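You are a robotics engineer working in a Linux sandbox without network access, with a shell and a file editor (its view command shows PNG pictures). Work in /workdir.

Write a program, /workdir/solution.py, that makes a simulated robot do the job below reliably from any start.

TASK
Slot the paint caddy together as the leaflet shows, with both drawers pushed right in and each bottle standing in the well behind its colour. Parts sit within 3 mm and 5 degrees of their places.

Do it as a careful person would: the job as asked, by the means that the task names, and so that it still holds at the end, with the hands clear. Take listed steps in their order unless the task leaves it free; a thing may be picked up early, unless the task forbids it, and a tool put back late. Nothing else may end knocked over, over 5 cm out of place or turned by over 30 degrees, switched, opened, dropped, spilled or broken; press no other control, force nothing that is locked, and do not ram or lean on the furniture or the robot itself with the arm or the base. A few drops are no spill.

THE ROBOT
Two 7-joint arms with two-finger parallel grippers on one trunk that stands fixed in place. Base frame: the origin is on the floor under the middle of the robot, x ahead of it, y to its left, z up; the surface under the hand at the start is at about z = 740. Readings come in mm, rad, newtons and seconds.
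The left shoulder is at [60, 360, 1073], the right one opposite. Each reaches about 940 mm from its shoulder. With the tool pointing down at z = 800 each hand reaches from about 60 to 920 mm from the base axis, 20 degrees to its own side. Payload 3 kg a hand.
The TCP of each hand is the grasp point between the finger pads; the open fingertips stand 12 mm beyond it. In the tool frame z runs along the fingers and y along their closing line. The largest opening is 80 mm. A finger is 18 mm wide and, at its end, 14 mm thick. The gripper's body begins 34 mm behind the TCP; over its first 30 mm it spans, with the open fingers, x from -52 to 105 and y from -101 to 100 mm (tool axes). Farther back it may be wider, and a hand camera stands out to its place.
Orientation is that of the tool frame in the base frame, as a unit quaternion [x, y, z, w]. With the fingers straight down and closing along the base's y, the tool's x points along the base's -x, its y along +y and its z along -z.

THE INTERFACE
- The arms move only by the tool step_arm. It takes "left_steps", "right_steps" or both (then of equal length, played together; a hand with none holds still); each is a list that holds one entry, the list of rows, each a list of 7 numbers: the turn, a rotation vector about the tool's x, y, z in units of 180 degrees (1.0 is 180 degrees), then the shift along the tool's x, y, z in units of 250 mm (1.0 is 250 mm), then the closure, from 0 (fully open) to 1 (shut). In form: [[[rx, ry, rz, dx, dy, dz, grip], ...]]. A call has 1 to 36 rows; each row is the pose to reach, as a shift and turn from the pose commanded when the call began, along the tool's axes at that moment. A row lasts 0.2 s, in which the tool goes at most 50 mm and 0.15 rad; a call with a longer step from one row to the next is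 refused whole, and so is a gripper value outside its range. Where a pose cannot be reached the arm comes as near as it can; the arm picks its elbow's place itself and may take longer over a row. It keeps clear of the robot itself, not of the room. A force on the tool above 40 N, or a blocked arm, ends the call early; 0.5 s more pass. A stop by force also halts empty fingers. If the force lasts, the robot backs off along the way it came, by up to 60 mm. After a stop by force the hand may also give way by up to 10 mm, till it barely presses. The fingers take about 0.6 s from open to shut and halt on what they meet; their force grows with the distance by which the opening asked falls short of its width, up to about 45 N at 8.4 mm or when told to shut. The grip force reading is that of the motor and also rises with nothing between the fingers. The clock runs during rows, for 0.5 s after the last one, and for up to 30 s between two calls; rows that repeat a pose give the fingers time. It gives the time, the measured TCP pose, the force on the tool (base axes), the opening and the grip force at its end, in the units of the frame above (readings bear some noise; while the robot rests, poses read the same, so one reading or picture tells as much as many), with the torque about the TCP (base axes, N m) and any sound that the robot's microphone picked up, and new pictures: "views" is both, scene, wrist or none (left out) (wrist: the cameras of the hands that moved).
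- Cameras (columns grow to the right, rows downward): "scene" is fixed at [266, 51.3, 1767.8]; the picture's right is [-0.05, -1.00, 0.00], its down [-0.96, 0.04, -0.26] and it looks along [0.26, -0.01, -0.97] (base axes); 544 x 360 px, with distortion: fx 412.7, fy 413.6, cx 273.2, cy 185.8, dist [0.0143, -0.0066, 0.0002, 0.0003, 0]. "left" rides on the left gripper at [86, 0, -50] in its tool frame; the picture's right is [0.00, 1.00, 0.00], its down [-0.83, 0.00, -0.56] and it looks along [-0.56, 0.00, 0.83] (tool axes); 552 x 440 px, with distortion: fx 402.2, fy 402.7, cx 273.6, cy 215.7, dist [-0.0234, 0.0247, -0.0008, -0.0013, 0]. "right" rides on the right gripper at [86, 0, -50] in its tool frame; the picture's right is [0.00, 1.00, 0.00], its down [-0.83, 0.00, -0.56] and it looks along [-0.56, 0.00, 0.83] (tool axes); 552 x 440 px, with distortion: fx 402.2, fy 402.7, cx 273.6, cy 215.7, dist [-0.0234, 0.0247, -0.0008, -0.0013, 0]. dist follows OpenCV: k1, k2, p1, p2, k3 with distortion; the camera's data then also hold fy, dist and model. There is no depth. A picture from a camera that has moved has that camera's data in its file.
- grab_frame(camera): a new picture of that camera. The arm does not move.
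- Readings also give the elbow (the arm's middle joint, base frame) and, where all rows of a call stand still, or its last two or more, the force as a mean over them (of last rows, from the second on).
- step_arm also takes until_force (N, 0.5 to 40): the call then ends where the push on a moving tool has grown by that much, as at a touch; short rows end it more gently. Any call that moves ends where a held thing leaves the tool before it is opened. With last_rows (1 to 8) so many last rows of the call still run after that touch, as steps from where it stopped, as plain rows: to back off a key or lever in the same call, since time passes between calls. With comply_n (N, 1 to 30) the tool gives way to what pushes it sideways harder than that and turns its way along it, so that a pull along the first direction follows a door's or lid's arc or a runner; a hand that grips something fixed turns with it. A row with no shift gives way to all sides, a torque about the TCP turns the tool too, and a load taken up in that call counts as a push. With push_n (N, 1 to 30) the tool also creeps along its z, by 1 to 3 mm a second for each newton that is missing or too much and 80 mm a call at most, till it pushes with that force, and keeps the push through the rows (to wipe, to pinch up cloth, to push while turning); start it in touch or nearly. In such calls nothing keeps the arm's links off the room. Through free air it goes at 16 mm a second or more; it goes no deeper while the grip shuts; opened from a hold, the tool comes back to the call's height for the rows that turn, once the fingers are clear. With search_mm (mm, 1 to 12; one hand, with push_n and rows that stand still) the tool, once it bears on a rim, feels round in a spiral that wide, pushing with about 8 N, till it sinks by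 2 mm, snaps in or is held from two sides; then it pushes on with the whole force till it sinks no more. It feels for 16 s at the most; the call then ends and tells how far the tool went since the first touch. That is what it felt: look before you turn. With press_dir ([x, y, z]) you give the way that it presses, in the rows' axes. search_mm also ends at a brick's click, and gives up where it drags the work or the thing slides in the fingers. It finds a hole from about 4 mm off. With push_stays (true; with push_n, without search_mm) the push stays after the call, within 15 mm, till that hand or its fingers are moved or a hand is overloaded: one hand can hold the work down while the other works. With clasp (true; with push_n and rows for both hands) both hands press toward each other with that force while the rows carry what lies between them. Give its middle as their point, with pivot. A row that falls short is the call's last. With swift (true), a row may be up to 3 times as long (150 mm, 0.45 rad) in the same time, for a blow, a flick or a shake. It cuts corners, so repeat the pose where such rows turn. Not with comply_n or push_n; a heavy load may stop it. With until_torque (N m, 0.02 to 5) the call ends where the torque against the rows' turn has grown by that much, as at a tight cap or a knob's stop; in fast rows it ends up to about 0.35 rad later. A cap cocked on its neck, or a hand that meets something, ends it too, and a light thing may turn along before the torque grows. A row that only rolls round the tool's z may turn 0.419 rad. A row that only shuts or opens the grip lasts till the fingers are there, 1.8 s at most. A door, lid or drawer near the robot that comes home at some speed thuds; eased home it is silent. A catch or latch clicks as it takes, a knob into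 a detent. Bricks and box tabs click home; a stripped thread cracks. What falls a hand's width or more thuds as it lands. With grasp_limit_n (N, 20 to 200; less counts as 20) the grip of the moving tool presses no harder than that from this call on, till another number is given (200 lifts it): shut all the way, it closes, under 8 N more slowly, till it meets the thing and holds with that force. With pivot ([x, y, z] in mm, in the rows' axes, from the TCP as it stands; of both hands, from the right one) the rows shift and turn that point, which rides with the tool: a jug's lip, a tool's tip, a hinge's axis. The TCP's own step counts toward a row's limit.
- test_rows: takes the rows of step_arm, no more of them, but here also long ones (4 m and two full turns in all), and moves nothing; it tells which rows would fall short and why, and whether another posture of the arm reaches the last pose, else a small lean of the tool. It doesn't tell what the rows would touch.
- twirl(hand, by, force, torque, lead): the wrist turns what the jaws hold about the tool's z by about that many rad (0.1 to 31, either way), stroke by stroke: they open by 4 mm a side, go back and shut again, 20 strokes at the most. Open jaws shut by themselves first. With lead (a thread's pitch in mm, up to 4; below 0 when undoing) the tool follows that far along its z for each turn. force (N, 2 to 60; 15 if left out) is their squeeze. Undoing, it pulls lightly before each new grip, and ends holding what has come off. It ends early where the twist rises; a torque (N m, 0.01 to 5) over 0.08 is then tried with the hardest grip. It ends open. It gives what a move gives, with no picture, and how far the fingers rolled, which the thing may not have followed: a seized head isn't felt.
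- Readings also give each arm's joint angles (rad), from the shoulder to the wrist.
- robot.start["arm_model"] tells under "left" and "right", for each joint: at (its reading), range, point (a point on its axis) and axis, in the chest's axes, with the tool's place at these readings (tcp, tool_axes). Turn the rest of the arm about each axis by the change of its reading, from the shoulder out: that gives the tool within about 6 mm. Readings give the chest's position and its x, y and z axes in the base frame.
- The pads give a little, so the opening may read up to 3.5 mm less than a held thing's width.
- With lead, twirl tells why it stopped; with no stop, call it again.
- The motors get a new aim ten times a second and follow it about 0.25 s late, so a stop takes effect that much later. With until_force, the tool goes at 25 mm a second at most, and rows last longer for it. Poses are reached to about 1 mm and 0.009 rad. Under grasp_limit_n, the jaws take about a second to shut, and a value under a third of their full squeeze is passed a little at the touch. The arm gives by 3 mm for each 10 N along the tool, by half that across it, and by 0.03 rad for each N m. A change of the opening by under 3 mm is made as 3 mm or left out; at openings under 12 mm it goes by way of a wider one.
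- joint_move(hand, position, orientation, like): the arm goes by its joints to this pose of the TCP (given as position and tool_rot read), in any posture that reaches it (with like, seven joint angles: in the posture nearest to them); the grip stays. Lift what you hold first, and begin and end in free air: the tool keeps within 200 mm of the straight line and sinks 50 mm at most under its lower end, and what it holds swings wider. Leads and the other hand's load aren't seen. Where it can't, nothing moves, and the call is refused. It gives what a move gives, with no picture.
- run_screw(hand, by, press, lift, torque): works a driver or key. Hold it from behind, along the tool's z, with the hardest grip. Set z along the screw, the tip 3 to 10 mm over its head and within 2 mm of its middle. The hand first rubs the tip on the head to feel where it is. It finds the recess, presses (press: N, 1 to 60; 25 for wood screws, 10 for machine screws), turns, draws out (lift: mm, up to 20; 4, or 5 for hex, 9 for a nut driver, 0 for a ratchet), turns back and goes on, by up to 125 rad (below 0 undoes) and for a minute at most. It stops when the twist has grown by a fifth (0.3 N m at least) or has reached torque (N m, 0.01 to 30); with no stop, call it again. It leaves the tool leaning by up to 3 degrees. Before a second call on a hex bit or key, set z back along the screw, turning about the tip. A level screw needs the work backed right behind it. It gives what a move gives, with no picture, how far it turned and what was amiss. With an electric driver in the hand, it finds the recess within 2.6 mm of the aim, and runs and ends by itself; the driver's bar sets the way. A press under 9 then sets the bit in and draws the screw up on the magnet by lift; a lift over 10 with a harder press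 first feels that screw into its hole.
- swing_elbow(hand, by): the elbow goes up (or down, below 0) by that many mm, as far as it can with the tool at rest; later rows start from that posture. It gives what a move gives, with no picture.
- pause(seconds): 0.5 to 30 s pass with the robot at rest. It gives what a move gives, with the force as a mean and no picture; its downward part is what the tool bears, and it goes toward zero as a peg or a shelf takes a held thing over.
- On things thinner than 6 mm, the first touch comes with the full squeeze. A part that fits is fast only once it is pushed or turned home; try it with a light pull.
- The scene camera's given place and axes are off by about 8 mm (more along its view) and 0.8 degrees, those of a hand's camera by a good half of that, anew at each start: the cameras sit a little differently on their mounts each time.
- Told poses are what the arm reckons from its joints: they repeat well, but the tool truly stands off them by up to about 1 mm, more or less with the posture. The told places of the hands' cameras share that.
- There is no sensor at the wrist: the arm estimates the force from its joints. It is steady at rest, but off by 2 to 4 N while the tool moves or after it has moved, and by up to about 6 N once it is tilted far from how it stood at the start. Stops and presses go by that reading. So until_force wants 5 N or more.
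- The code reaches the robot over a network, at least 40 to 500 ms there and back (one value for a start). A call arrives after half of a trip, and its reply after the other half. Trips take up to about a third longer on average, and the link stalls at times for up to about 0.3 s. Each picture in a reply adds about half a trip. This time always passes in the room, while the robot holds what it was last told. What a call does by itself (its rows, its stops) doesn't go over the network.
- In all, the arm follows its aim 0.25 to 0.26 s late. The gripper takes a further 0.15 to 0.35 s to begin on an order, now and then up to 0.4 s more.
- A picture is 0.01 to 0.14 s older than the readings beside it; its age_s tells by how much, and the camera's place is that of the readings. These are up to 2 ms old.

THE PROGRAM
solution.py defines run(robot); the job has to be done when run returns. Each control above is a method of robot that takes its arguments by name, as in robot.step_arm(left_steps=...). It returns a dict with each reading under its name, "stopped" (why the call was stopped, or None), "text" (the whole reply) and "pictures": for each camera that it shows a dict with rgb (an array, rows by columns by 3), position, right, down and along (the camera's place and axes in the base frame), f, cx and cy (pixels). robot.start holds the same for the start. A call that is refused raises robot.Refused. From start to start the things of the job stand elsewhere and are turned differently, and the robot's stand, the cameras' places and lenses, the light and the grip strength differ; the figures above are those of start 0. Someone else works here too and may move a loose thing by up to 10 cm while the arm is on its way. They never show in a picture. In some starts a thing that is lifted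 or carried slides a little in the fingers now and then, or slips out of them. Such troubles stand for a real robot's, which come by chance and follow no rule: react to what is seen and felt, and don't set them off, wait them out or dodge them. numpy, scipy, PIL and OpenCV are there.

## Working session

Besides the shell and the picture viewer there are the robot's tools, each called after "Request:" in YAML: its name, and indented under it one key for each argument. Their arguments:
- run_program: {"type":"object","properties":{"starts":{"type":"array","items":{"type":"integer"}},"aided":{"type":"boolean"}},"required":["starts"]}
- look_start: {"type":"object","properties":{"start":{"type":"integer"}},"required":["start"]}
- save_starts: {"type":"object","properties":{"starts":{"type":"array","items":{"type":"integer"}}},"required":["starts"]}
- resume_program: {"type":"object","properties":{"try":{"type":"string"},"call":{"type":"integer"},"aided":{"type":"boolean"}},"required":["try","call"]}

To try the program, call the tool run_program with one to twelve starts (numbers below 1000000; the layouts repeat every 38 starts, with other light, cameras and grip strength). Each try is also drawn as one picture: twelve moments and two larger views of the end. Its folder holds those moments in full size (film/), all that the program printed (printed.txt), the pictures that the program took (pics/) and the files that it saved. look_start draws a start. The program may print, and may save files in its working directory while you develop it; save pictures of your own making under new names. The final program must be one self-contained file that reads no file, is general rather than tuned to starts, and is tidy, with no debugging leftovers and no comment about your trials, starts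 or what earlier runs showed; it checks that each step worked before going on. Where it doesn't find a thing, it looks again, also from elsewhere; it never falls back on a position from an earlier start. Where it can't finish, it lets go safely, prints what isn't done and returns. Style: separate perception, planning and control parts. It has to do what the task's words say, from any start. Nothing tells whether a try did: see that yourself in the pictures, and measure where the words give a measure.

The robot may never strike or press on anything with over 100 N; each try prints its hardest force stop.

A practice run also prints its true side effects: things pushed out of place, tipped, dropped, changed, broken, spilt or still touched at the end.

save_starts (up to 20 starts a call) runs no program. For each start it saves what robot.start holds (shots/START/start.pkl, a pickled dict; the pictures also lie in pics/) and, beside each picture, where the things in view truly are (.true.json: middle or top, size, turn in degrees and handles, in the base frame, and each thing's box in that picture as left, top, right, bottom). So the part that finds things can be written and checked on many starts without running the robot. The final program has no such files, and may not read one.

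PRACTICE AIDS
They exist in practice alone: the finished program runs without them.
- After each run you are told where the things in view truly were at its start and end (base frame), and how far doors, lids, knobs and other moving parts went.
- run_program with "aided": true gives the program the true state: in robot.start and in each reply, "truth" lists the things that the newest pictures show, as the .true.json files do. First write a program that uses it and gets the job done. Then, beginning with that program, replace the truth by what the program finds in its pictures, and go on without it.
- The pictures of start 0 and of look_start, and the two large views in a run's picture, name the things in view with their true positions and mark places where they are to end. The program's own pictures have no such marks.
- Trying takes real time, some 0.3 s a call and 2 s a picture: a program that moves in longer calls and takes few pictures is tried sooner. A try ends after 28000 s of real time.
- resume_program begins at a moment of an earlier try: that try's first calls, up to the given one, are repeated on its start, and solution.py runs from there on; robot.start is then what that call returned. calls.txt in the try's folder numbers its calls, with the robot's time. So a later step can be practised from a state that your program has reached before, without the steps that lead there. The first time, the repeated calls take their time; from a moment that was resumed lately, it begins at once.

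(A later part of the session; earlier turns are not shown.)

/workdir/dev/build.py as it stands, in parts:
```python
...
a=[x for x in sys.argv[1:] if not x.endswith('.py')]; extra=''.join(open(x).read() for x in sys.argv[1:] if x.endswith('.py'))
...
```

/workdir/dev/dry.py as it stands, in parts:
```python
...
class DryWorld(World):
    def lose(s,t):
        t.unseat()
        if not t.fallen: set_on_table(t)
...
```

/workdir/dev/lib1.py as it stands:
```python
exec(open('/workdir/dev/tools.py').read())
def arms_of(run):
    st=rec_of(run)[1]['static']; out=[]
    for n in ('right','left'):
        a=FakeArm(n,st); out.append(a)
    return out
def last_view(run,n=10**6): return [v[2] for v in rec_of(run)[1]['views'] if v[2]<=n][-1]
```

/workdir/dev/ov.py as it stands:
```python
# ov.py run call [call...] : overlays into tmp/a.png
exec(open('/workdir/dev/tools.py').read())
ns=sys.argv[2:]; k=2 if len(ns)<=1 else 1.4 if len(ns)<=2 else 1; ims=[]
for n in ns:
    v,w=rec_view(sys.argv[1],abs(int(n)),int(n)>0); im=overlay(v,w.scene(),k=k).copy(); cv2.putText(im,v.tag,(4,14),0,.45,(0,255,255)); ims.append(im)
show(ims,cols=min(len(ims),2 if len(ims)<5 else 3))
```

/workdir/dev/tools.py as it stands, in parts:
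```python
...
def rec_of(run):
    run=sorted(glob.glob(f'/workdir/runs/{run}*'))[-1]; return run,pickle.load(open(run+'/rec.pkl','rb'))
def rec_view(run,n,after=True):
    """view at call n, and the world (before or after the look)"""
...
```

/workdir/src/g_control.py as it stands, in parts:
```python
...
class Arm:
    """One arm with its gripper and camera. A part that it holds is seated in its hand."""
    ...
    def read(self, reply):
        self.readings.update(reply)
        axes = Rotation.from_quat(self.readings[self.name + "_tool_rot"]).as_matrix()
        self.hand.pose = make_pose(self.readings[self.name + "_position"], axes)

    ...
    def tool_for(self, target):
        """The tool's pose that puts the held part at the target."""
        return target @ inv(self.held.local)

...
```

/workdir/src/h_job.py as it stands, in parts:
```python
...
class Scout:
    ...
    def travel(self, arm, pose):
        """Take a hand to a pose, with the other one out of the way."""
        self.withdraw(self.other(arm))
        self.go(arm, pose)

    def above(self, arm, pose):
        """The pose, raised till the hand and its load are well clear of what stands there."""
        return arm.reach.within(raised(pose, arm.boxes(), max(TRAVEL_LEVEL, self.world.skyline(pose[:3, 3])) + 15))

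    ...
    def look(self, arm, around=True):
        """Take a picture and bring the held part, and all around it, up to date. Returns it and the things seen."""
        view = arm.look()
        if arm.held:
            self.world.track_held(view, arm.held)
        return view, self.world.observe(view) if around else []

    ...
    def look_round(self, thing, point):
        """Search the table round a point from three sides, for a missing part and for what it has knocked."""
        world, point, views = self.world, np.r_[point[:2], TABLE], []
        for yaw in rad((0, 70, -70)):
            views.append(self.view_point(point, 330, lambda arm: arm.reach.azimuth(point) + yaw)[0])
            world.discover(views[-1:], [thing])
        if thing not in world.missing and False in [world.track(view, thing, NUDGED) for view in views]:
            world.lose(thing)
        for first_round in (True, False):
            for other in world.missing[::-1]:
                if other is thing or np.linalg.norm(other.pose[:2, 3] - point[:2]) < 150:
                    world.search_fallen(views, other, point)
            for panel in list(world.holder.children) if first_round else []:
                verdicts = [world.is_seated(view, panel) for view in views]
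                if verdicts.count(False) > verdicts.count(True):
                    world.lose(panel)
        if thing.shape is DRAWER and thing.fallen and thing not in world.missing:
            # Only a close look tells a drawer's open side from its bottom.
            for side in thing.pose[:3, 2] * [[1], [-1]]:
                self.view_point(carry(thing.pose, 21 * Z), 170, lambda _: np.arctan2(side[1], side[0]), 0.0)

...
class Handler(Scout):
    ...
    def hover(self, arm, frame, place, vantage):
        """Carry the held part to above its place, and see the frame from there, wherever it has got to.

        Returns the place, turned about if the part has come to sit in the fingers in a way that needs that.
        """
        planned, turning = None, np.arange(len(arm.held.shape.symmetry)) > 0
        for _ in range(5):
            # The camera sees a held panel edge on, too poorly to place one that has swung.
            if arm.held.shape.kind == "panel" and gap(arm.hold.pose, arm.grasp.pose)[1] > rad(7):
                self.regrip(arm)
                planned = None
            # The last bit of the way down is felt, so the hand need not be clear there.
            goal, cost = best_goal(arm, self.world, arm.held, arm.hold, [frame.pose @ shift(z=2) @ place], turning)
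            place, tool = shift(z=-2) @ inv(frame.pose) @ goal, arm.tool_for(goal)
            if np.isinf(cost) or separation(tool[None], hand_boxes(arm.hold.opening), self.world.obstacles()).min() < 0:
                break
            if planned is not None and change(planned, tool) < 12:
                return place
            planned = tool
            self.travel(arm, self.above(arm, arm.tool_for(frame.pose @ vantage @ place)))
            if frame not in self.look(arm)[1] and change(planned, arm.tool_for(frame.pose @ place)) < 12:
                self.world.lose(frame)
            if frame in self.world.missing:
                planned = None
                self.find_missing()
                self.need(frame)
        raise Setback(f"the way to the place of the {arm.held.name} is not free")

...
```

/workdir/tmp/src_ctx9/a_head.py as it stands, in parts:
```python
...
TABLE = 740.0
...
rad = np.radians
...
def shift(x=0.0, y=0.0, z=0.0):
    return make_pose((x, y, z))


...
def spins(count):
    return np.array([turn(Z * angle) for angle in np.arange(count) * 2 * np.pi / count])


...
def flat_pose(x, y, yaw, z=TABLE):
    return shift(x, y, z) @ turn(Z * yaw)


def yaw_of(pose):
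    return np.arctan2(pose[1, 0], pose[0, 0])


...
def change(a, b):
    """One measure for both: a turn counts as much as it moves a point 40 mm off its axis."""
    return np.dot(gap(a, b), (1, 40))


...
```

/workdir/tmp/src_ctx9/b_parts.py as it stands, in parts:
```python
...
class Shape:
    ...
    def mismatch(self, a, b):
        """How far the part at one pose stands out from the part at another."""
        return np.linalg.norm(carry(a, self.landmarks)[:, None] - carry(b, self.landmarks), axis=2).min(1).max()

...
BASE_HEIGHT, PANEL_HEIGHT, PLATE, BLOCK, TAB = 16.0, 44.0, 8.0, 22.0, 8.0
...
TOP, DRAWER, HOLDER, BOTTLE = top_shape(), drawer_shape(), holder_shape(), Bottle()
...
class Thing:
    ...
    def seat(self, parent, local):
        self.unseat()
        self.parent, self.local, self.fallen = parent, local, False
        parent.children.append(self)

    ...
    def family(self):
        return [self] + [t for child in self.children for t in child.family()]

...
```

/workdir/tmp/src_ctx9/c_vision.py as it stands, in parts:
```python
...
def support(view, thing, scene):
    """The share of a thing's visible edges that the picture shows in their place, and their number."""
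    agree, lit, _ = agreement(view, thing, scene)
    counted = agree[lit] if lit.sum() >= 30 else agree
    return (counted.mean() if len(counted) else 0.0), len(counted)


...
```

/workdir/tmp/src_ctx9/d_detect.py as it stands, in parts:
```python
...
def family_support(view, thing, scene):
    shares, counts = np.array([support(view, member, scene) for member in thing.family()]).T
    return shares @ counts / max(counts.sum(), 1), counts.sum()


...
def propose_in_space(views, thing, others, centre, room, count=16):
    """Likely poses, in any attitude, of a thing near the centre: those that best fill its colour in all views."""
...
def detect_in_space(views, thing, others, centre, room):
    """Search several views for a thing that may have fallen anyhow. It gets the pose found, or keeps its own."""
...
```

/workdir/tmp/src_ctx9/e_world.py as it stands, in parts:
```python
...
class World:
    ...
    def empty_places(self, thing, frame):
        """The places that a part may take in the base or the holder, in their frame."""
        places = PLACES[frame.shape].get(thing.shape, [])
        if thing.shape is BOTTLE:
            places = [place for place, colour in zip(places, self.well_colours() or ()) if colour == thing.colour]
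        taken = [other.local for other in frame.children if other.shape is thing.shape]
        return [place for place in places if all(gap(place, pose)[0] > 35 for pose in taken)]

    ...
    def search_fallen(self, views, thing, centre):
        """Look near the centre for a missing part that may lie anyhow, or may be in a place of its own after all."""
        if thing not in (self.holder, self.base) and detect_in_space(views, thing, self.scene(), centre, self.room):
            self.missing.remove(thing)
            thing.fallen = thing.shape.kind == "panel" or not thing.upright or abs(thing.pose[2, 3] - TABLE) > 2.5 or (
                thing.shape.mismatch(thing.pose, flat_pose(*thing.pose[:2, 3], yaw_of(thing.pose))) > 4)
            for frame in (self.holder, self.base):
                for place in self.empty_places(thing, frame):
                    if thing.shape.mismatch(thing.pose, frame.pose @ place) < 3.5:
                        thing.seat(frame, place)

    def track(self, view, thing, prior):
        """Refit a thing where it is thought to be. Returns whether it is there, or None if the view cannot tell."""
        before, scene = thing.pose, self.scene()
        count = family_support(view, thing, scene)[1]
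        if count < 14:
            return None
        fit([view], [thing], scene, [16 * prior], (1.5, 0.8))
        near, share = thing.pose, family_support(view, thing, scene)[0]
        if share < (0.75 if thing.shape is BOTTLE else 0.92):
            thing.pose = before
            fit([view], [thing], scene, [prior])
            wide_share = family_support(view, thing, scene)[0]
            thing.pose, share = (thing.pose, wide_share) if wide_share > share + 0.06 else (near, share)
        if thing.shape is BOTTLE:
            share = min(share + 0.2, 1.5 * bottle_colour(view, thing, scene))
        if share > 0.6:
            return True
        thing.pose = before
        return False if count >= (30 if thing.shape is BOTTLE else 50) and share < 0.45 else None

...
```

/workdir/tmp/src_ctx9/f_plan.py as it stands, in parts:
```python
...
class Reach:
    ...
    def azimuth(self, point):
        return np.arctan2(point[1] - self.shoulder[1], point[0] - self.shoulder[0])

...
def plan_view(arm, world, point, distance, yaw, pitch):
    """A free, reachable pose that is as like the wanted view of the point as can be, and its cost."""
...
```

```bash
cd /workdir && sed -n '/^def detect_in_space/,/^def drawer_attitude/p' src/d_detect.py; grep -n "^def " src/d_detect.py src/c_vision.py; sed -n '/^def likeliest_spot/,/^def /p' src/d_detect.py; awk '$1>=93 && $1<=106' runs/040_start84/log.txt | grep -v "= push" | sed -E 's/fit_short_panel>|fit_part>|fetch>|fit_drawer>|fit_bottle>|attempt>| cpu0\.[0-9]|panel //g; s/  +/ /g; s/ J \[.*//' | cut -c1-170; python dev/ov.py 040_start84 100 102 105 184
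```

```text
def detect_in_space(views, thing, others, centre, room):
    """Search several views for a thing that may have fallen anyhow. It gets the pose found, or keeps its own."""
    before, scene = thing.pose, others + [thing]
    best = (0.0, before)
    flips = spins(2 if thing.shape is TOP else 1)
    for pose, flip in itertools.product([before, *propose_in_space(views, thing, others, centre, room)], flips):
        thing.pose = pose @ flip
        fit(views, [thing], scene, [ANYHOW], (5, 3, 2, 1.2, 0.8))
        if thing.shape is DRAWER:
            thing.pose = drawer_attitude(views, thing, scene)
            fit(views, [thing], scene, [ANYHOW], (2, 1.2, 0.8))
        shares, counts = np.array([support(view, thing, scene) for view in views]).T
        share = shares @ counts / (counts.sum() + 15)
        if share > best[0] and not overlaps(thing, others) and any(looks_right(view, thing, scene) for view in views):
            best = (share, thing.pose)
    found = best[0] > (0.5 if thing.shape is BOTTLE else 0.62)
    thing.pose = best[1] if found else before
    return found


def likeliest_spot(views, thing, others, room):
    """Where on the table the views show the most of a thing's colour that nothing known explains."""
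    grid = (FLOOR_PLAN + 12 * Z)[:, :, None]
    field = ndimage.gaussian_filter(np.maximum(evidence(views, thing.colour or "birch", grid, others, room), 0), 3)
    return FLOOR_PLAN.reshape(-1, 3)[field.argmax()]


def leaflet_pose(x, y, yaw):
    return flat_pose(x, y, yaw) @ turn(-X * LEAFLET_LEAN)


def detect_leaflet(views, leaflet):
    """Find the lower edge of the leaflet: the long straight border where the mat gives way to white card."""
    xs, ys = np.arange(600, 1150, 3.0), np.arange(-420, 421, 3.0)
    ground = np.dstack([*np.meshgrid(xs, ys, indexing="ij"), np.full((len(xs), len(ys)), TABLE)])
    border = np.zeros(ground.shape[:2], np.float32)
    for view in views:
        before, behind = view.project(ground - 4 * X), view.project(ground + 4 * X)
        edge = view.sample(view.mask("mat"), before) * view.sample(view.mask("white"), behind)
        border = np.maximum(border, edge * view.in_frame(behind))
    best = (0.0, None)
    for slope in np.linspace(-0.2, 0.2, 41):
        sheared = np.array([np.roll(border[:, k], -round(slope * y / 3)) for k, y in enumerate(ys)]).T
        scores = ndimage.uniform_filter(sheared, (2, 140), mode="constant")
        row, column = np.unravel_index(scores.argmax(), scores.shape)
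        if scores[row, column] > best[0]:
            best = (scores[row, column], leaflet_pose(xs[row] + slope * ys[column], ys[column], -np.pi / 2 - slope))
    if best[0] > 0.35:
        leaflet.pose = best[1]
    return best[0] > 0.35


src/d_detect.py:8:def rim_maps(view, low, shape, z):
src/d_detect.py:26:def rim_template(thing):
src/d_detect.py:41:def propose_by_rims(view, thing, centre, span, count=4):
src/d_detect.py:64:def bottle_match(view, colour, pose, offsets):
src/d_detect.py:86:def propose_bottles(view, thing, centre, span, count=3):
src/d_detect.py:99:def patch(view, image, thing, points, scene):
src/d_detect.py:106:def bottle_colour(view, bottle, scene):
src/d_detect.py:114:def dot_colours(view, top, scene):
src/d_detect.py:124:def drawer_attitude(views, drawer, scene):
src/d_detect.py:139:def looks_right(view, thing, scene):
src/d_detect.py:157:def family_support(view, thing, scene):
src/d_detect.py:162:def overlaps(thing, others):
src/d_detect.py:172:def detect(view, thing, others, centre, span):
src/d_detect.py:188:def silhouette(view, things):
src/d_detect.py:196:def evidence(views, colour, grid, others, room):
src/d_detect.py:212:def propose_in_space(views, thing, others, centre, room, count=16):
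src/d_detect.py:249:def detect_in_space(views, thing, others, centre, room):
src/d_detect.py:269:def likeliest_spot(views, thing, others, room):
src/d_detect.py:276:def leaflet_pose(x, y, yaw):
src/d_detect.py:280:def detect_leaflet(views, leaflet):
src/c_vision.py:16:def finger_boxes(opening):
src/c_vision.py:110:def find_edges(view, thing, scene, reach):
src/c_vision.py:146:def is_crosswise(normals):
src/c_vision.py:150:def agreement(view, thing, scene):
src/c_vision.py:158:def support(view, thing, scene):
src/c_vision.py:165:def even_support(view, thing, scene):
src/c_vision.py:172:def looseness(shifts, turns, axes=np.eye(3)):
src/c_vision.py:183:def fit(views, things, scene, priors, reaches=(6, 3, 1.5, 0.8), calibrate=False, skip=(), lengthwise=1.0):
def likeliest_spot(views, thing, others, room):
    """Where on the table the views show the most of a thing's colour that nothing known explains."""
    grid = (FLOOR_PLAN + 12 * Z)[:, :, None]
    field = ndimage.gaussian_filter(np.maximum(evidence(views, thing.colour or "birch", grid, others, room), 0), 3)
    return FLOOR_PLAN.reshape(-1, 3)[field.argmax()]


def leaflet_pose(x, y, yaw):
 93 153.2 l pick>lift>move 5 [640.9, 120.1, 889.3] F [0, -2, -2] w 5.8
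 94 156.4 l hover>travel>go>move 13 [476.9, 46.9, 889.1] F [2, 0, 0] w 5.8
 95 156.4 l LOOK slot_in>hover holder:0.6/0.1 base:0.3/0.1 HELD short d=[-0.26 -0.06 -0.17] r=[-0.16 -0.42 0.01] sup=[ 1. 50.] 
 96 158.3 l slot_in>line_up>move 10 [476.1, 46.8, 843.4] F [0, -1, 0] w 0.0 stopped in row 5 (left hand): the held t
 96 158.3 TEXT stopped in row 5 (left hand): the held thing left the tool; the commanded pose is now the measured one [0.391, 0.326, 0.239, 2.323, -0.145, 0.51, 0.764]
 96 158.3 SETBACK slot_in>line_up>move the short has slipped out of the fingers
 96 158.3 ===== recover
 97 160.1 l review>recover>set_opening 2 [476.2, 46.7, 843.5] F [-1, 0, 0] w 15.9
 98 161.1 l review>recover>lift>move 2 [475.8, 46.7, 857.1] F [-1, -2, 0] w 15.9
 99 162.8 l find_missing>look_round>view_point>set_opening 2 [475.8, 46.5, 857.2] F [-2, -2, 0] w 80.0
 100 165.1 l view_point>travel>go>move 8 [446.3, 69.3, 981.5] F [0, -2, 0] w 80.0
 101 165.1 l LOOK take_stock>find_missing>look_round>view_point holder:1.0/0.1 base:0.7/0.1 drawer:0.7/0.2 missing ['short panel']
 102 168.4 l view_point>travel>go>move 12 [444.3, 26.6, 982.0] F [1, 0, 0] w 80.0
 103 168.4 l LOOK take_stock>find_missing>look_round>view_point holder:0.7/0.0 base:0.8/0.1 drawer:0.7/0.2 missing ['short panel']
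 104 173.7 l view_point>travel>go>move 22 [486.7, 82.5, 981.3] F [0, -2, 0] w 80.0
 105 173.7 l LOOK take_stock>find_missing>look_round>view_point holder:0.5/0.1 base:0.7/0.0 drawer:0.5/0.2 red bottle:0.6/0.0 missing ['short panel']
 105 173.7 SPACE short MISSING [475.79 46.68 829.47] tilt 0.0
 105 173.7 CONFIRM short True [0.79 0.46 0.16] [ 0.05 -1.62 -0.86] [ 0.97 36. ]
 105 173.7 CONFIRM short None [-0. 0. 0.] [-0. 0. -0.] [0.86 7. ]
 105 173.7 CONFIRM short None [-0. 0. 0.] [-0. 0. -0.] [1. 8.]
 105 173.7 CONFIRM back None [-0. 0. 0.] [-0. 0. -0.] [1. 1.]
 105 173.7 CONFIRM back None [-0. 0. 0.] [-0. 0. -0.] [0. 0.]
 105 173.7 CONFIRM back None [-0. 0. 0.] [-0. 0. -0.] [0. 0.]
 105 173.7 SPACE short MISSING [475.79 46.68 829.47] tilt 0.0
 106 183.6 r take_stock>find_missing>survey>set_opening 2 [399.9, -480.0, 1079.9] F [-1, 1, 0] w 80.0Traceback (most recent call last):
  File "/workdir/dev/ov.py", line 5, in <module>
    v,w=rec_view(sys.argv[1],abs(int(n)),int(n)>0); im=overlay(v,w.scene(),k=k).copy(); cv2.putText(im,v.tag,(4,14),0,.45,(0,255,255)); ims.append(im)
        ~~~~~~~~^^^^^^^^^^^^^^^^^^^^^^^^^^^^^^^^^^
  File "<string>", line 91, in rec_view
IndexError: list index out of range
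```

View /workdir/tmp/a.png

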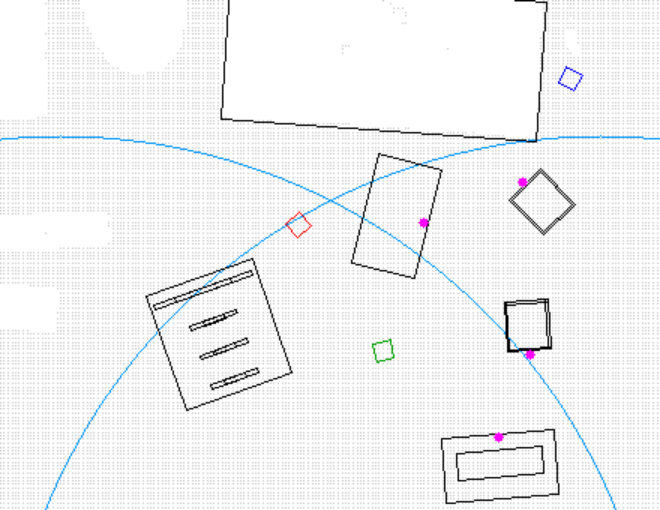

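```bash
cd /workdir && python dev/ov.py 040_start84 101 103 105 184; sed -n '/^def looks_right/,/^def detect(/p;/^def silhouette/,/^def detect_in_space/p' src/d_detect.py; sed -n 80,100p dev/lib1.py
```

```text
def looks_right(view, thing, scene):
    """Tests that tell a part from those with a like outline, and its front from its back."""
    def tint(points):
        return patch(view, view.tint, thing, np.array(points, float), scene)

    kind = thing.shape.kind
    if kind == "bottle":
        return bottle_match(view, thing.colour, thing.pose, np.zeros((1, 3)))[0] > 0.6
    if kind == "drawer" and thing.upright:
        front, back = (tint([(x, y, 42) for x in (-24, -20, -16, 16, 20, 24)]) for y in (-31.5, 31.5))
        white = front is not None and back is not None and (back - front) @ (1, -1, 0) > 0.04
        return white and np.allclose(drawer_attitude([view], thing, scene), thing.pose)
    if kind == "base" and not thing.children:
        slot, board = (tint([(x, y, BASE_HEIGHT) for y in (-12, -4, 4)]) for x in (0, 12))
        return slot is not None and board is not None and board[2] - slot[2] > 0.3
    return True


def family_support(view, thing, scene):
    shares, counts = np.array([support(view, member, scene) for member in thing.family()]).T
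    return shares @ counts / max(counts.sum(), 1), counts.sum()


def overlaps(thing, others):
    """Whether a thing is where another one is already known to be."""
    for other in others:
        near = carry(inv(other.pose) @ thing.pose, thing.shape.boxes[0].mean(0))
        low, high = other.shape.corners.min(0), other.shape.corners.max(0)
        if other.root() is not thing and ((near > low - 1) & (near < high + 1)).all():
            return True
    return False


def detect(view, thing, others, centre, span):
def silhouette(view, things):
    image = np.zeros(view.rgb.shape[:2], np.uint8)
    for thing in things:
        for points in carry(thing.pose, thing.shape.corners).reshape(-1, 8, 3):
            cv2.fillConvexPoly(image, cv2.convexHull(view.project(points).round().astype(np.int32)), 1)
    return cv2.dilate(image, np.ones((5, 5)))


def evidence(views, colour, grid, others, room):
    """For each point of a grid in space, how much the views speak for something unknown of this colour there."""
    total = np.zeros(grid.shape[:-1])
    for view in views:
        pixels, ground = view.project(grid), view.eye + (grid - view.eye) * (TABLE - view.eye[2]) / (grid - view.eye)[..., 2:]
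        known = silhouette(view, [other for other in others if other.shape is not HOLDER and colour == "birch"])
        explained = (view.sample(known, pixels) > 0) | (room(ground) < 4)
        seen = np.array([view.sees(points.reshape(-1, 3), others) for points in grid]).reshape(total.shape)
        total += seen * np.where(view.sample(view.mask(colour), pixels) > 0.5, np.where(explained, 0.2, 1), -2)
    for other in others:
        local = carry(inv(other.pose), grid)
        for low, high in other.shape.boxes:
            total[((local > low + 2) & (local < high - 2)).all(-1)] = -2
    return np.where(room(grid) < 4, np.minimum(total, 0), total)


def propose_in_space(views, thing, others, centre, room, count=16):
    """Likely poses, in any attitude, of a thing near the centre: those that best fill its colour in all views."""
    low = np.r_[centre[:2] - 160, TABLE - SPACE_CELL]
    grid = low + SPACE_CELL * np.moveaxis(np.indices((81, 81, 38)), 0, -1)
    others = [other for other in others if np.linalg.norm(other.pose[:2, 3] - centre[:2]) < 330]
    field = evidence(views, thing.colour or "birch", grid, others, room)
    if thing.shape is BOTTLE:
        layers = [(field, np.array([(*p, z) for p in circle(7, sides=4) for z in (3, 11, 39, 45)])),
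                  (evidence(views, "white", grid, others, room), np.outer((25, 57, 63, 73), Z))]
    else:
        layers = [(field, thing.shape.filling()), (-0.6 * np.maximum(field, 0), thing.shape.girdle())]
    middle = (thing.shape.corners.min(0) + thing.shape.corners.max(0)) / 2

    def scores(places, attitudes):
        total = -0.02 * places[:, 2]
        for values, points in layers:
            cells = ((points - middle) @ attitudes.as_matrix().swapaxes(1, 2) + places[:, None] - low) / SPACE_CELL
            total += ndimage.map_coordinates(values, cells.reshape(-1, 3).T, order=1, cval=-4).reshape(len(places), -1).mean(1)
        return total

    likely = ndimage.gaussian_filter(np.maximum(field, 0) ** 2, 2).ravel().argsort()[-2500:]
    places, attitudes = np.tile(grid.reshape(-1, 3)[likely], (16, 1)), Rotation.random(16 * len(likely), RANDOM)
    for spread in np.geomspace(1, 0.1, 30):
        # At first the best of all guesses are kept, and then the best of each one's variations.
        merits = scores(places, attitudes)
        best = merits.argsort()[-150:] if spread == 1 else merits.reshape(150, -1).argmax(1) + 12 * np.arange(150)
        steps = spread * RANDOM.normal(size=(150 * 12, 6)) * (np.arange(150 * 12) % 12 > 0)[:, None]
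        places = places[best.repeat(12)] + 5 * steps[:, :3]
        attitudes = Rotation.from_rotvec(0.2 * steps[:, 3:]) * attitudes[best.repeat(12)]
    poses = []
    for k in 12 * np.argsort(-merits[best]):
        pose = make_pose(places[k], attitudes[k].as_matrix()) @ shift(*-middle)
        if len(poses) < count and all(thing.shape.mismatch(pose, other) > 4 + len(poses) for other in poses):
            poses.append(pose)
    return poses


def detect_in_space(views, thing, others, centre, room):
```

View /workdir/tmp/a.png

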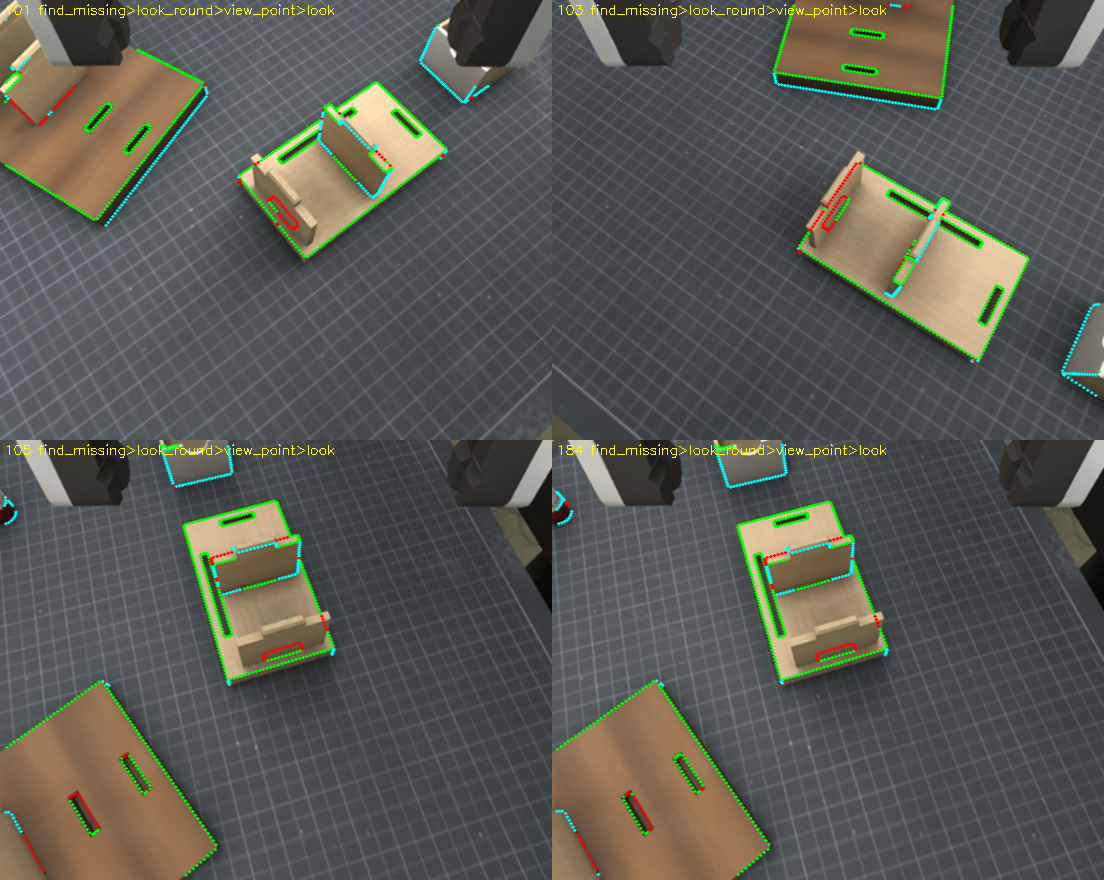

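```bash
cd /workdir && python - <<'E'
p='src/d_detect.py'; s=open(p).read()
s=s.replace('''def detect_in_space(views, thing, others, centre, room):
    """Search several views for a thing that may have fallen anyhow. It gets the pose found, or keeps its own."""
    before, scene = thing.pose, others + [thing]
    best = (0.0, before)
    flips = spins(2 if thing.shape is TOP else 1)
    for pose, flip in itertools.product([before, *propose_in_space(views, thing, others, centre, room)], flips):
''','''def detect_in_space(views, thing, others, guesses):
    """Try guesses at the pose of a thing that may have fallen anyhow. It gets the pose found, or keeps its own."""
    before, scene = thing.pose, others + [thing]
    best = (0.0, before)
    for pose, flip in itertools.product([before, *guesses], spins(2 if thing.shape is TOP else 1)):
''')
open(p,'w').write(s)
p='src/e_world.py'; s=open(p).read()
old=s[s.index("        if thing not in (self.holder, self.base) and detect_in_space"):s.index("    def track(self")]
new='''        if thing in (self.holder, self.base):
            return
        places = [(frame, place) for frame in (self.holder, self.base) for place in self.empty_places(thing, frame)]
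        guesses = [shift(z=z) @ frame.pose @ place for frame, place in places for z in (0, TAB)]
        guesses += propose_in_space(views, thing, self.scene(), centre, self.room)
        if detect_in_space(views, thing, self.scene(), guesses):
            self.missing.remove(thing)
            thing.fallen = thing.shape.kind == "panel" or not thing.upright or abs(thing.pose[2, 3] - TABLE) > 2.5 or (
                thing.shape.mismatch(thing.pose, flat_pose(*thing.pose[:2, 3], yaw_of(thing.pose))) > 4)
            for frame, place in places:
                if thing.shape.mismatch(thing.pose, frame.pose @ place) < 3.5:
                    thing.seat(frame, place)

'''
s=s.replace(old,new)
open(p,'w').write(s)
E
grep -n "detect_in_space\|search_fallen" -r dev src | cut -c1-200; grep -n "def seat" -A12 src/b_parts.py; grep -n "def rec_view" -A14 dev/lib1.py; grep -n "TAB\b.*=" src/b_parts.py | head -3;  awk '$1>=131 && $1<=150' runs/040_start79/log.txt | grep -v "= push" | sed -E 's/fit_short_panel>|fit_part>|fetch>|fit_drawer>|fit_bottle>|attempt>| cpu0\.[0-9]|panel //g; s/  +/ /g; s/ J \[.*//' | cut -c1-170
```

```text
dev/e16.py:5:    d.pose=shift(640,-150,900); ok=detect_in_space([vs[k] for k in sub],d,w.scene(),np.array([640,-150,740]),w.room); print(ok,carry(d.pose,(0,0,21)),'open',d.pose[:3,2],'back',d.pose[:3,
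dev/hooks.py:58:_sf0 = World.search_fallen
dev/hooks.py:61:World.search_fallen = _sf
dev/e10.py:11:    t0=time.time(); sh=detect_in_space(vs,t,w.scene(),t.pose[:3,3],w.room)
src/e_world.py:112:    def search_fallen(self, views, thing, centre):
src/e_world.py:119:        if detect_in_space(views, thing, self.scene(), guesses):
src/h_job.py:123:                    world.search_fallen(views, other, point)
src/d_detect.py:249:def detect_in_space(views, thing, others, guesses):
223:    def seat(self, parent, local):
224-        self.unseat()
225-        self.parent, self.local, self.fallen = parent, local, False
226-        parent.children.append(self)
227-
228-    def unseat(self):
229-        if self.parent is not None:
230-            self.local = self.pose
231-            self.parent.children.remove(self)
232-            self.parent = None
233-
234-    def family(self):
235-        return [self] + [t for child in self.children for t in child.family()]
120:BASE_HEIGHT, PANEL_HEIGHT, PLATE, BLOCK, TAB = 16.0, 44.0, 8.0, 22.0, 8.0
 131 220.2 r LOOK pick>grip top:0.3/0.1 
 132 222.2 r pick>grip>close_on>set_opening 2 [761.2, -146.8, 762.0] F [0, -1, 1] w 35.9
 133 223.4 r pick>move 3 [761.4, -146.8, 774.5] F [1, -1, -1] w 35.9
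 134 225.0 r pick>lift>move 5 [761.1, -146.8, 866.7] F [1, -1, -2] w 35.9
 135 227.9 r hover>travel>go>move 12 [506.4, -44.3, 866.8] F [0, -2, -2] w 35.9
 136 227.9 r LOOK slot_in>hover drawer:0.6/0.0 blue bottle:0.8/0.0 HELD top d=[ 0.01 0.34 -0.16] r=[-0.22 -0.09 0.02] sup=[ 0.93 254. ] 
 137 231.2 r view_point>travel>go>move 12 [469.8, -100.3, 981.5] F [1, -2, 0] w 35.9
 138 231.2 r LOOK hover>find_missing>look_round>view_point drawer:0.8/0.1 HELD top d=[ 0.02 0.02 -0.06] r=[ 0.05 -0.04 -0.07] sup=[ 0.97 253. ] missing ['base']
 139 235.9 r view_point>travel>go>move 17 [508.8, -115.8, 981.7] F [1, -2, -2] w 35.9
 140 235.9 r LOOK hover>find_missing>look_round>view_point holder:0.3/0.1 drawer:0.7/0.0 drawer:0.4/0.3 green bottle:1.6/0.0 blue bottle:0.2/0.0 HELD top d=[-0.11 -0.02 -
 141 243.4 r view_point>travel>go>move 31 [471.1, -56.7, 981.5] F [0, 0, -2] w 35.9
 142 243.4 r LOOK hover>find_missing>look_round>view_point red bottle:0.5/0.0 green bottle:0.5/0.0 blue bottle:0.2/0.0 HELD top d=[0.23 0.25 0.43] r=[-0.06 0.22 -0.11] su
 142 243.4 SPACE base MISSING [500.66 -80.17 740. ] tilt 0.0
 142 243.4 SPACE base MISSING [500.66 -80.17 740. ] tilt 0.0
 142 243.4 SETBACK slot_in>hover>need the base is not to be seen
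 142 243.4 ===== recover
 143 251.2 r set_down>travel>go>move 32 [806.2, -369.2, 867.5] F [0, -2, 0] w 35.9
 144 251.2 r LOOK recover>put_away>put_down>set_down HELD top d=[-0.13 -0.06 -0.31] r=[ 0.01 -0.15 0.08] sup=[ 0.97 254. ] missing ['base']
 145 254.3 r put_away>put_down>set_down>move 11 [806.7, -368.5, 777.3] F [1, -1, -1] w 35.9
 146 256.4 r put_away>put_down>set_down>feel 6 [807.8, -368.9, 761.9] F [2, 0, 0] w 35.9 stopped in row 6 (right hand): the force
 147 257.6 r put_down>set_down>let_go>set_opening 2 [806.9, -368.7, 761.7] F [2, 0, 0] w 47.9
 148 259.1 r put_down>set_down>lift>move 5 [806.0, -369.2, 856.9] F [1, -1, 0] w 47.9
 149 259.1 r LOOK recover>put_away>put_down>set_down drawer:0.7/0.1 top:FOUND[ 800. -350.] missing ['base']
 150 261.3 r find_missing>look_round>view_point>set_opening 2 [806.1, -369.2, 856.7] F [1, -1, -1] w 79.9
```

```bash
cd /workdir && python dev/ov.py 040_start79 136 138 140 142; awk '$1>=150 && $1<=157' runs/040_start79/log.txt | grep "LOOK" | cut -c1-200; grep -n "rec_view" -A10 dev/lib*.py | head -40
```

```text
 152  264.7 r LOOK take_stock>find_missing>look_round>view_point drawer:0.5/0.1 drawer:0.2/0.3 green bottle:0.1/0.0 blue bottle:0.2/0.0 base:FOUND[501. -80.]  cpu0.7
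 154  268.5 r LOOK take_stock>find_missing>look_round>view_point base:0.4/0.1 drawer:0.3/0.1 drawer:0.4/0.1 green bottle:0.2/0.0 blue bottle:0.4/0.0  cpu0.2
 156  273.8 r LOOK take_stock>find_missing>look_round>view_point base:0.6/0.0 drawer:0.4/0.1 drawer:0.6/0.1 green bottle:0.3/0.0 blue bottle:0.3/0.0  cpu0.1
```

View /workdir/tmp/a.png

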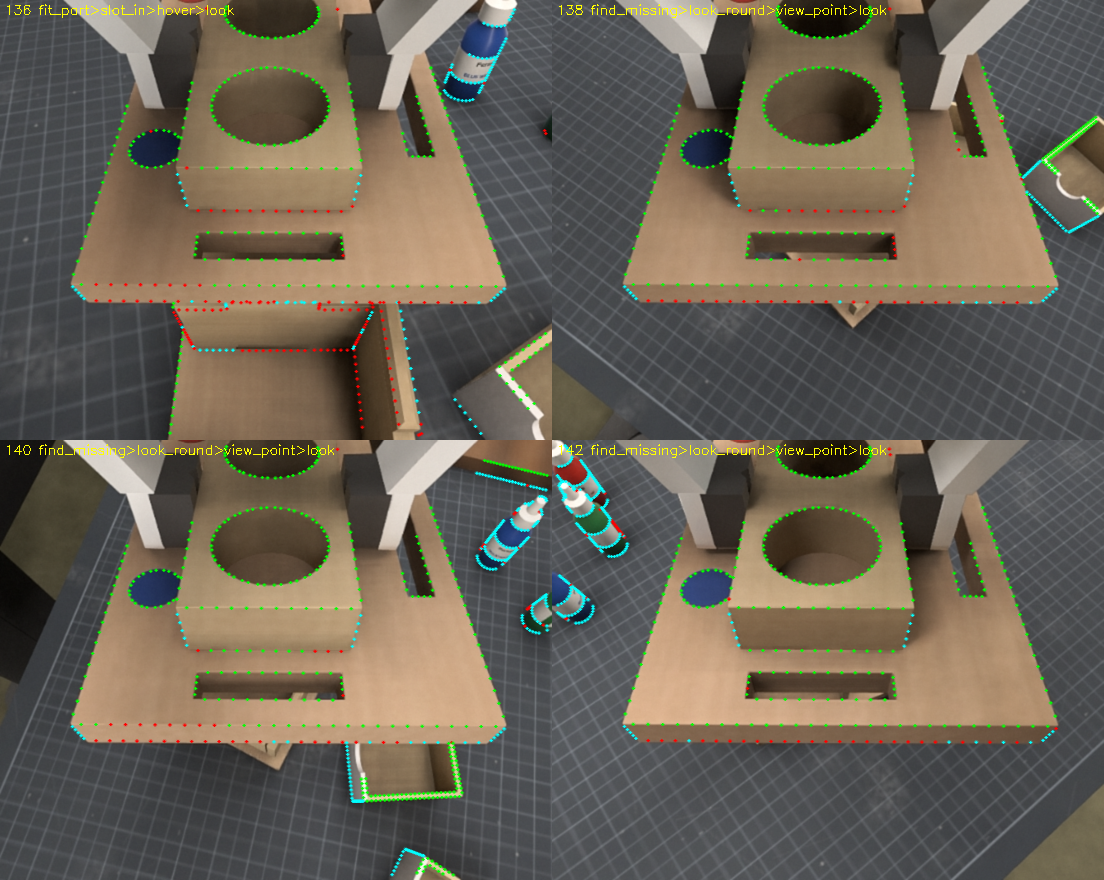

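```bash
cd /workdir && cat dev/ov.py; grep -n "def rec_view" -A12 dev/*.py | cut -d- -f3- | head -20; sed -n 108,171p src/c_vision.py
```

```text
# ov.py run call [call...] : overlays into tmp/a.png
exec(open('/workdir/dev/tools.py').read())
ns=sys.argv[2:]; k=2 if len(ns)<=1 else 1.4 if len(ns)<=2 else 1; ims=[]
for n in ns:
    v,w=rec_view(sys.argv[1],abs(int(n)),int(n)>0); im=overlay(v,w.scene(),k=k).copy(); cv2.putText(im,v.tag,(4,14),0,.45,(0,255,255)); ims.append(im)
show(ims,cols=min(len(ims),2 if len(ims)<5 else 3))
dev/tools.py:89:def rec_view(run,n,after=True):
    """view at call n, and the world (before or after the look)"""
    path,rec=rec_of(run); r=[v for v in rec['views'] if v[2]==n][0]
    h,tag,_,told,tool,opening,focal,centre,dist,err,cast,s0,s1,st=r
    v=View.__new__(View); pics=[f for f in sorted(glob.glob(f'{path}/pics/*.png'),key=lambda f:int(os.path.basename(f).split('_')[0])) if 'scene' not in f and not os.path.basename(f).startswith('000')]; pics=pics[len(pics)-len(rec['views']):]
    f=pics[[x[2] for x in rec['views']].index(n)]; assert h in f; v.rgb=cv2.imread(f)[...,::-1].astype(np.float32)
    v.told,v.tool,v.opening,v.focal,v.centre,v.distortion=told,tool,opening,focal,centre,dist
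    v.mount=Mount(); v.mount.error=err; v.mount.cast=cast; v.error=np.zeros(6); v.memo={}; v.hand=h; v.tag=tag
    w=World(); hands=[Thing('right hand',None),Thing('left hand',None)]; allp=w.parts+hands
    for t,(p,loc,ch) in zip(allp,st['parts']): t.parent=None if p is None else allp[p]; t.children=[allp[c] for c in ch]; t.local=loc
    for t,f in zip(allp,st.get('fallen',[])): t.fallen=f
    w.site=st.get('site'); w.missing=[allp[k] for k in st['missing']]; w.bare=np.unpackbits(st['bare'])[:w.bare.size].reshape(w.bare.shape).astype(bool)
    w.leaflet.pose=st['leaf'][0]; w.leaflet.shape=leaflet_shape(tuple(st['leaf'][1])); w.dot_votes=st['votes']


def find_edges(view, thing, scene, reach):
    """Look within reach (mm) of each visible model edge for the edge in the picture.

    Returns the model points (in the world), the edges' normals in the picture, how far along these the
    edges were found (pixels), a weight that is 0 where there is none, and which are rims of lit faces.
    """
    pose = thing.pose
    points, tangents, inward = thing.shape.edges(carry(inv(pose), view.eye), pose[2, :3])
    points, tangents, inward = carry(pose, points), tangents @ pose[:3, :3].T, inward @ pose[:3, :3].T
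    lit = inward.any(1)
    keep = view.sees(points, scene) & (lit | (reach < 2) | (thing.shape is BOTTLE) | (not thing.upright))
    if not keep.any():
        return np.zeros((0, 3)), np.zeros((0, 2)), np.zeros(0), np.zeros(0), np.zeros(0, bool)
    points, tangents, inward, lit = points[keep], tangents[keep], inward[keep], lit[keep]
    pixels = view.project(points)
    along = unit(view.project(points + 0.1 * tangents) - pixels)
    normals = along[:, ::-1] * (1, -1)
    normals[((view.project(points + 0.1 * inward) - pixels) * normals).sum(1) < 0] *= -1

    radius = np.clip(reach * view.focal[0] / np.linalg.norm(points - view.eye, axis=1), 2, 30)
    half = int(2 * radius.max()) + 5
    offsets = np.arange(-half, half + 1) / 2
    grid = pixels[:, None] + offsets[:, None] * normals[:, None]
    profile = sum(view.sample(view.rgb, grid + k * along[:, None]) for k in (-1.5, 0, 1.5)) / 3
    slope = ndimage.gaussian_filter1d(profile, 1.4, axis=1, order=1) * 2
    strength = np.sqrt((slope ** 2).mean(2))
    peaks = (strength >= np.roll(strength, 1, 1)) & (strength > np.roll(strength, -1, 1))
    peaks &= (np.abs(offsets) <= radius[:, None]) & (~lit[:, None] | (slope[..., 0] > 0))
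    merit = peaks * np.minimum(strength, 25) * np.exp(-(offsets / radius[:, None]) ** 2)
    rows, best = np.arange(len(points)), np.clip(merit.argmax(1), 1, 2 * half - 1)
    before, peak, after = (strength[rows, best + k] for k in (-1, 0, 1))
    found = offsets[best] + np.clip(0.25 * (before - after) / np.minimum(before - 2 * peak + after, -1e-6), -0.5, 0.5)
    weight = (merit.max(1) > 0) * np.clip((peak - 2) / 10, 0, 1)
    return points, normals, found, weight, lit


def is_crosswise(normals):
    return np.abs(normals[:, 1]) > 0.7


def agreement(view, thing, scene):
    """For a thing's visible edge points: which the picture shows in their place, which are lit rims, and their normals."""
    reach = 1.9 if thing.shape is HOLDER else 1.0  # the holder is fitted with its panels, which have play in it
    points, normals, found, weight, lit = find_edges(view, thing, scene, reach)
    allowed = np.maximum(1.0, 0.6 * reach * view.focal[0] / np.linalg.norm(points - view.eye, axis=1))
    return (weight > 0.1) & (np.abs(found) < allowed), lit, normals


def support(view, thing, scene):
    """The share of a thing's visible edges that the picture shows in their place, and their number."""
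    agree, lit, _ = agreement(view, thing, scene)
    counted = agree[lit] if lit.sum() >= 30 else agree
    return (counted.mean() if len(counted) else 0.0), len(counted)


def even_support(view, thing, scene):
    """The like share, with the edges that run across the picture counting as much as those that run down it."""
    agree, _, normals = agreement(view, thing, scene)
    crosswise = is_crosswise(normals)
    return np.mean([agree[group].sum() / (group.sum() + 1) for group in (crosswise, ~crosswise)])
```

```bash
cd /workdir && cat > dev/e40.py <<'E'
exec(open('/workdir/dev/tools.py').read())
out=[]
for path in sorted(glob.glob('/workdir/runs/03[5-7]_*')+glob.glob('/workdir/runs/04*_*')):
    run=os.path.basename(path)
    try: _,rec=rec_of(run)
    except Exception as e: continue
    for r in rec['views']:
        if 'hover' in r[1] and r[1].endswith('hover>look') and r[13]['parts'][1][0] is not None and r[13]['parts'][1][0]>=12:
            v,w=rec_view(run,r[2]); sc=w.scene()+[t for t in w.base.family() if t not in w.scene()]
            s,c=family_support(v,w.base,sc)
            out.append((round(s,2),int(c),run,r[2],[(round(float(a),2),b) for a,b in (support(v,m,sc) for m in w.base.family())]))
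for o in sorted(out)[:8]: print(o)
print(len(out),np.percentile([o[0] for o in out],[10,50,90]),np.percentile([o[1] for o in out],[0,10,50,90]))
E
timeout 550 python dev/e40.py
```

```text
(np.float64(0.49), 140, '040_start79', 136, [(0.43, 35), (0.38, 76), (0.0, 0), (0.0, 0), (0.86, 29)])
(np.float64(0.63), 78, '037_start37', 178, [(0.62, 26), (0.5, 38), (0.0, 0), (0.0, 0), (1.0, 14)])
(np.float64(0.74), 108, '036_start24', 142, [(0.95, 38), (0.28, 32), (0.0, 0), (0.0, 0), (0.92, 38)])
(np.float64(0.74), 151, '035_start17', 155, [(0.52, 52), (0.66, 32), (0.0, 0), (0.0, 0), (0.94, 67)])
(np.float64(0.75), 105, '036_start23', 165, [(0.66, 38), (0.61, 31), (0.0, 0), (0.0, 0), (0.97, 36)])
(np.float64(0.75), 136, '035_start20', 170, [(0.82, 57), (0.52, 21), (0.0, 0), (0.48, 27), (1.0, 31)])
(np.float64(0.75), 137, '040_start79', 189, [(0.69, 35), (0.7, 76), (0.0, 0), (0.0, 0), (1.0, 26)])
(np.float64(0.76), 110, '040_start82', 167, [(0.41, 32), (0.0, 0), (0.88, 56), (0.0, 0), (1.0, 22)])
39 [0.75 0.81 0.92] [ 75.   89.6 110.  150.2]
```

```bash
cd /workdir && python - <<'E'
p='src/h_job.py'; s=open(p).read()
old='''            self.travel(arm, self.above(arm, arm.tool_for(frame.pose @ vantage @ place)))
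            if frame not in self.look(arm)[1] and change(planned, arm.tool_for(frame.pose @ place)) < 12:
                self.world.lose(frame)
'''
new='''            for stand in (vantage, shift(z=100) @ vantage @ vantage):
                self.travel(arm, self.above(arm, arm.tool_for(frame.pose @ stand @ place)))
                if frame in self.look(arm)[1] or change(planned, arm.tool_for(frame.pose @ place)) > 12:
                    break
            else:
                self.world.lose(frame)
'''
assert old in s; s=s.replace(old,new)
old='''        world, point, views = self.world, np.r_[point[:2], TABLE], []
'''
new='''        world, point, views = self.world, np.clip(point, (300, -540, TABLE), (980, 540, TABLE)), []
'''
assert old in s; s=s.replace(old,new)
open(p,'w').write(s)
E
cat > dev/e41.py <<'E'
exec(open('/workdir/dev/tools.py').read())
import time
for run,ns in (('040_start84',(101,103,105)),('037_start31',(110,112,114))):
    vs=[rec_view(run,n)[0] for n in ns]; w=rec_view(run,ns[-1],False)[1]
    t=[t for t in w.missing][0] if w.missing else None
    if t is None: print('none'); continue
    t0=time.time(); w.search_fallen(vs,t,t.pose[:3,3]); print(run,t.name,t.parent and t.parent.name,t.pose[:3,3].round(1),t in w.missing,time.time()-t0)
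# is there a place to look from all over the clipped region?
import pickle
st=pickle.load(open(glob.glob('/workdir/shots/*/start.pkl')[0],'rb'))
arms=[Arm(None,n,dict(st)) for n in('right','left')]
bad=[]
for x in range(300,981,68):
    for y in range(-540,541,90):
        p=np.array([x,y,TABLE])
        for yaw in rad((0,70,-70)):
            if all(np.isinf(plan_view(a,w,p,330,a.reach.azimuth(p)+yaw,rad(-15))[1]) for a in arms): bad.append((x,y,round(yaw,1)))
print(bad)
E
python dev/build.py; timeout 550 python dev/e41.py
```

```text
040_start84 short panel base [475.6  46.2 778.1] False 3.6181130409240723
037_start31 short panel base [497.1  46.5 777.9] False 3.6007204055786133
[(980, -90, np.float64(0.0)), (980, -90, np.float64(1.2)), (980, -90, np.float64(-1.2)), (980, 0, np.float64(0.0)), (980, 0, np.float64(1.2)), (980, 0, np.float64(-1.2)), (980, 90, np.float64(0.0)), (980, 90, np.float64(1.2)), (980, 90, np.float64(-1.2))]
```

```bash
cd /workdir && sed -i 's/(980, 540, TABLE)/(930, 540, TABLE)/' src/h_job.py && python dev/build.py && python -c "import ast;ast.parse(open('solution.py').read())"
```

```text
(no output)
```

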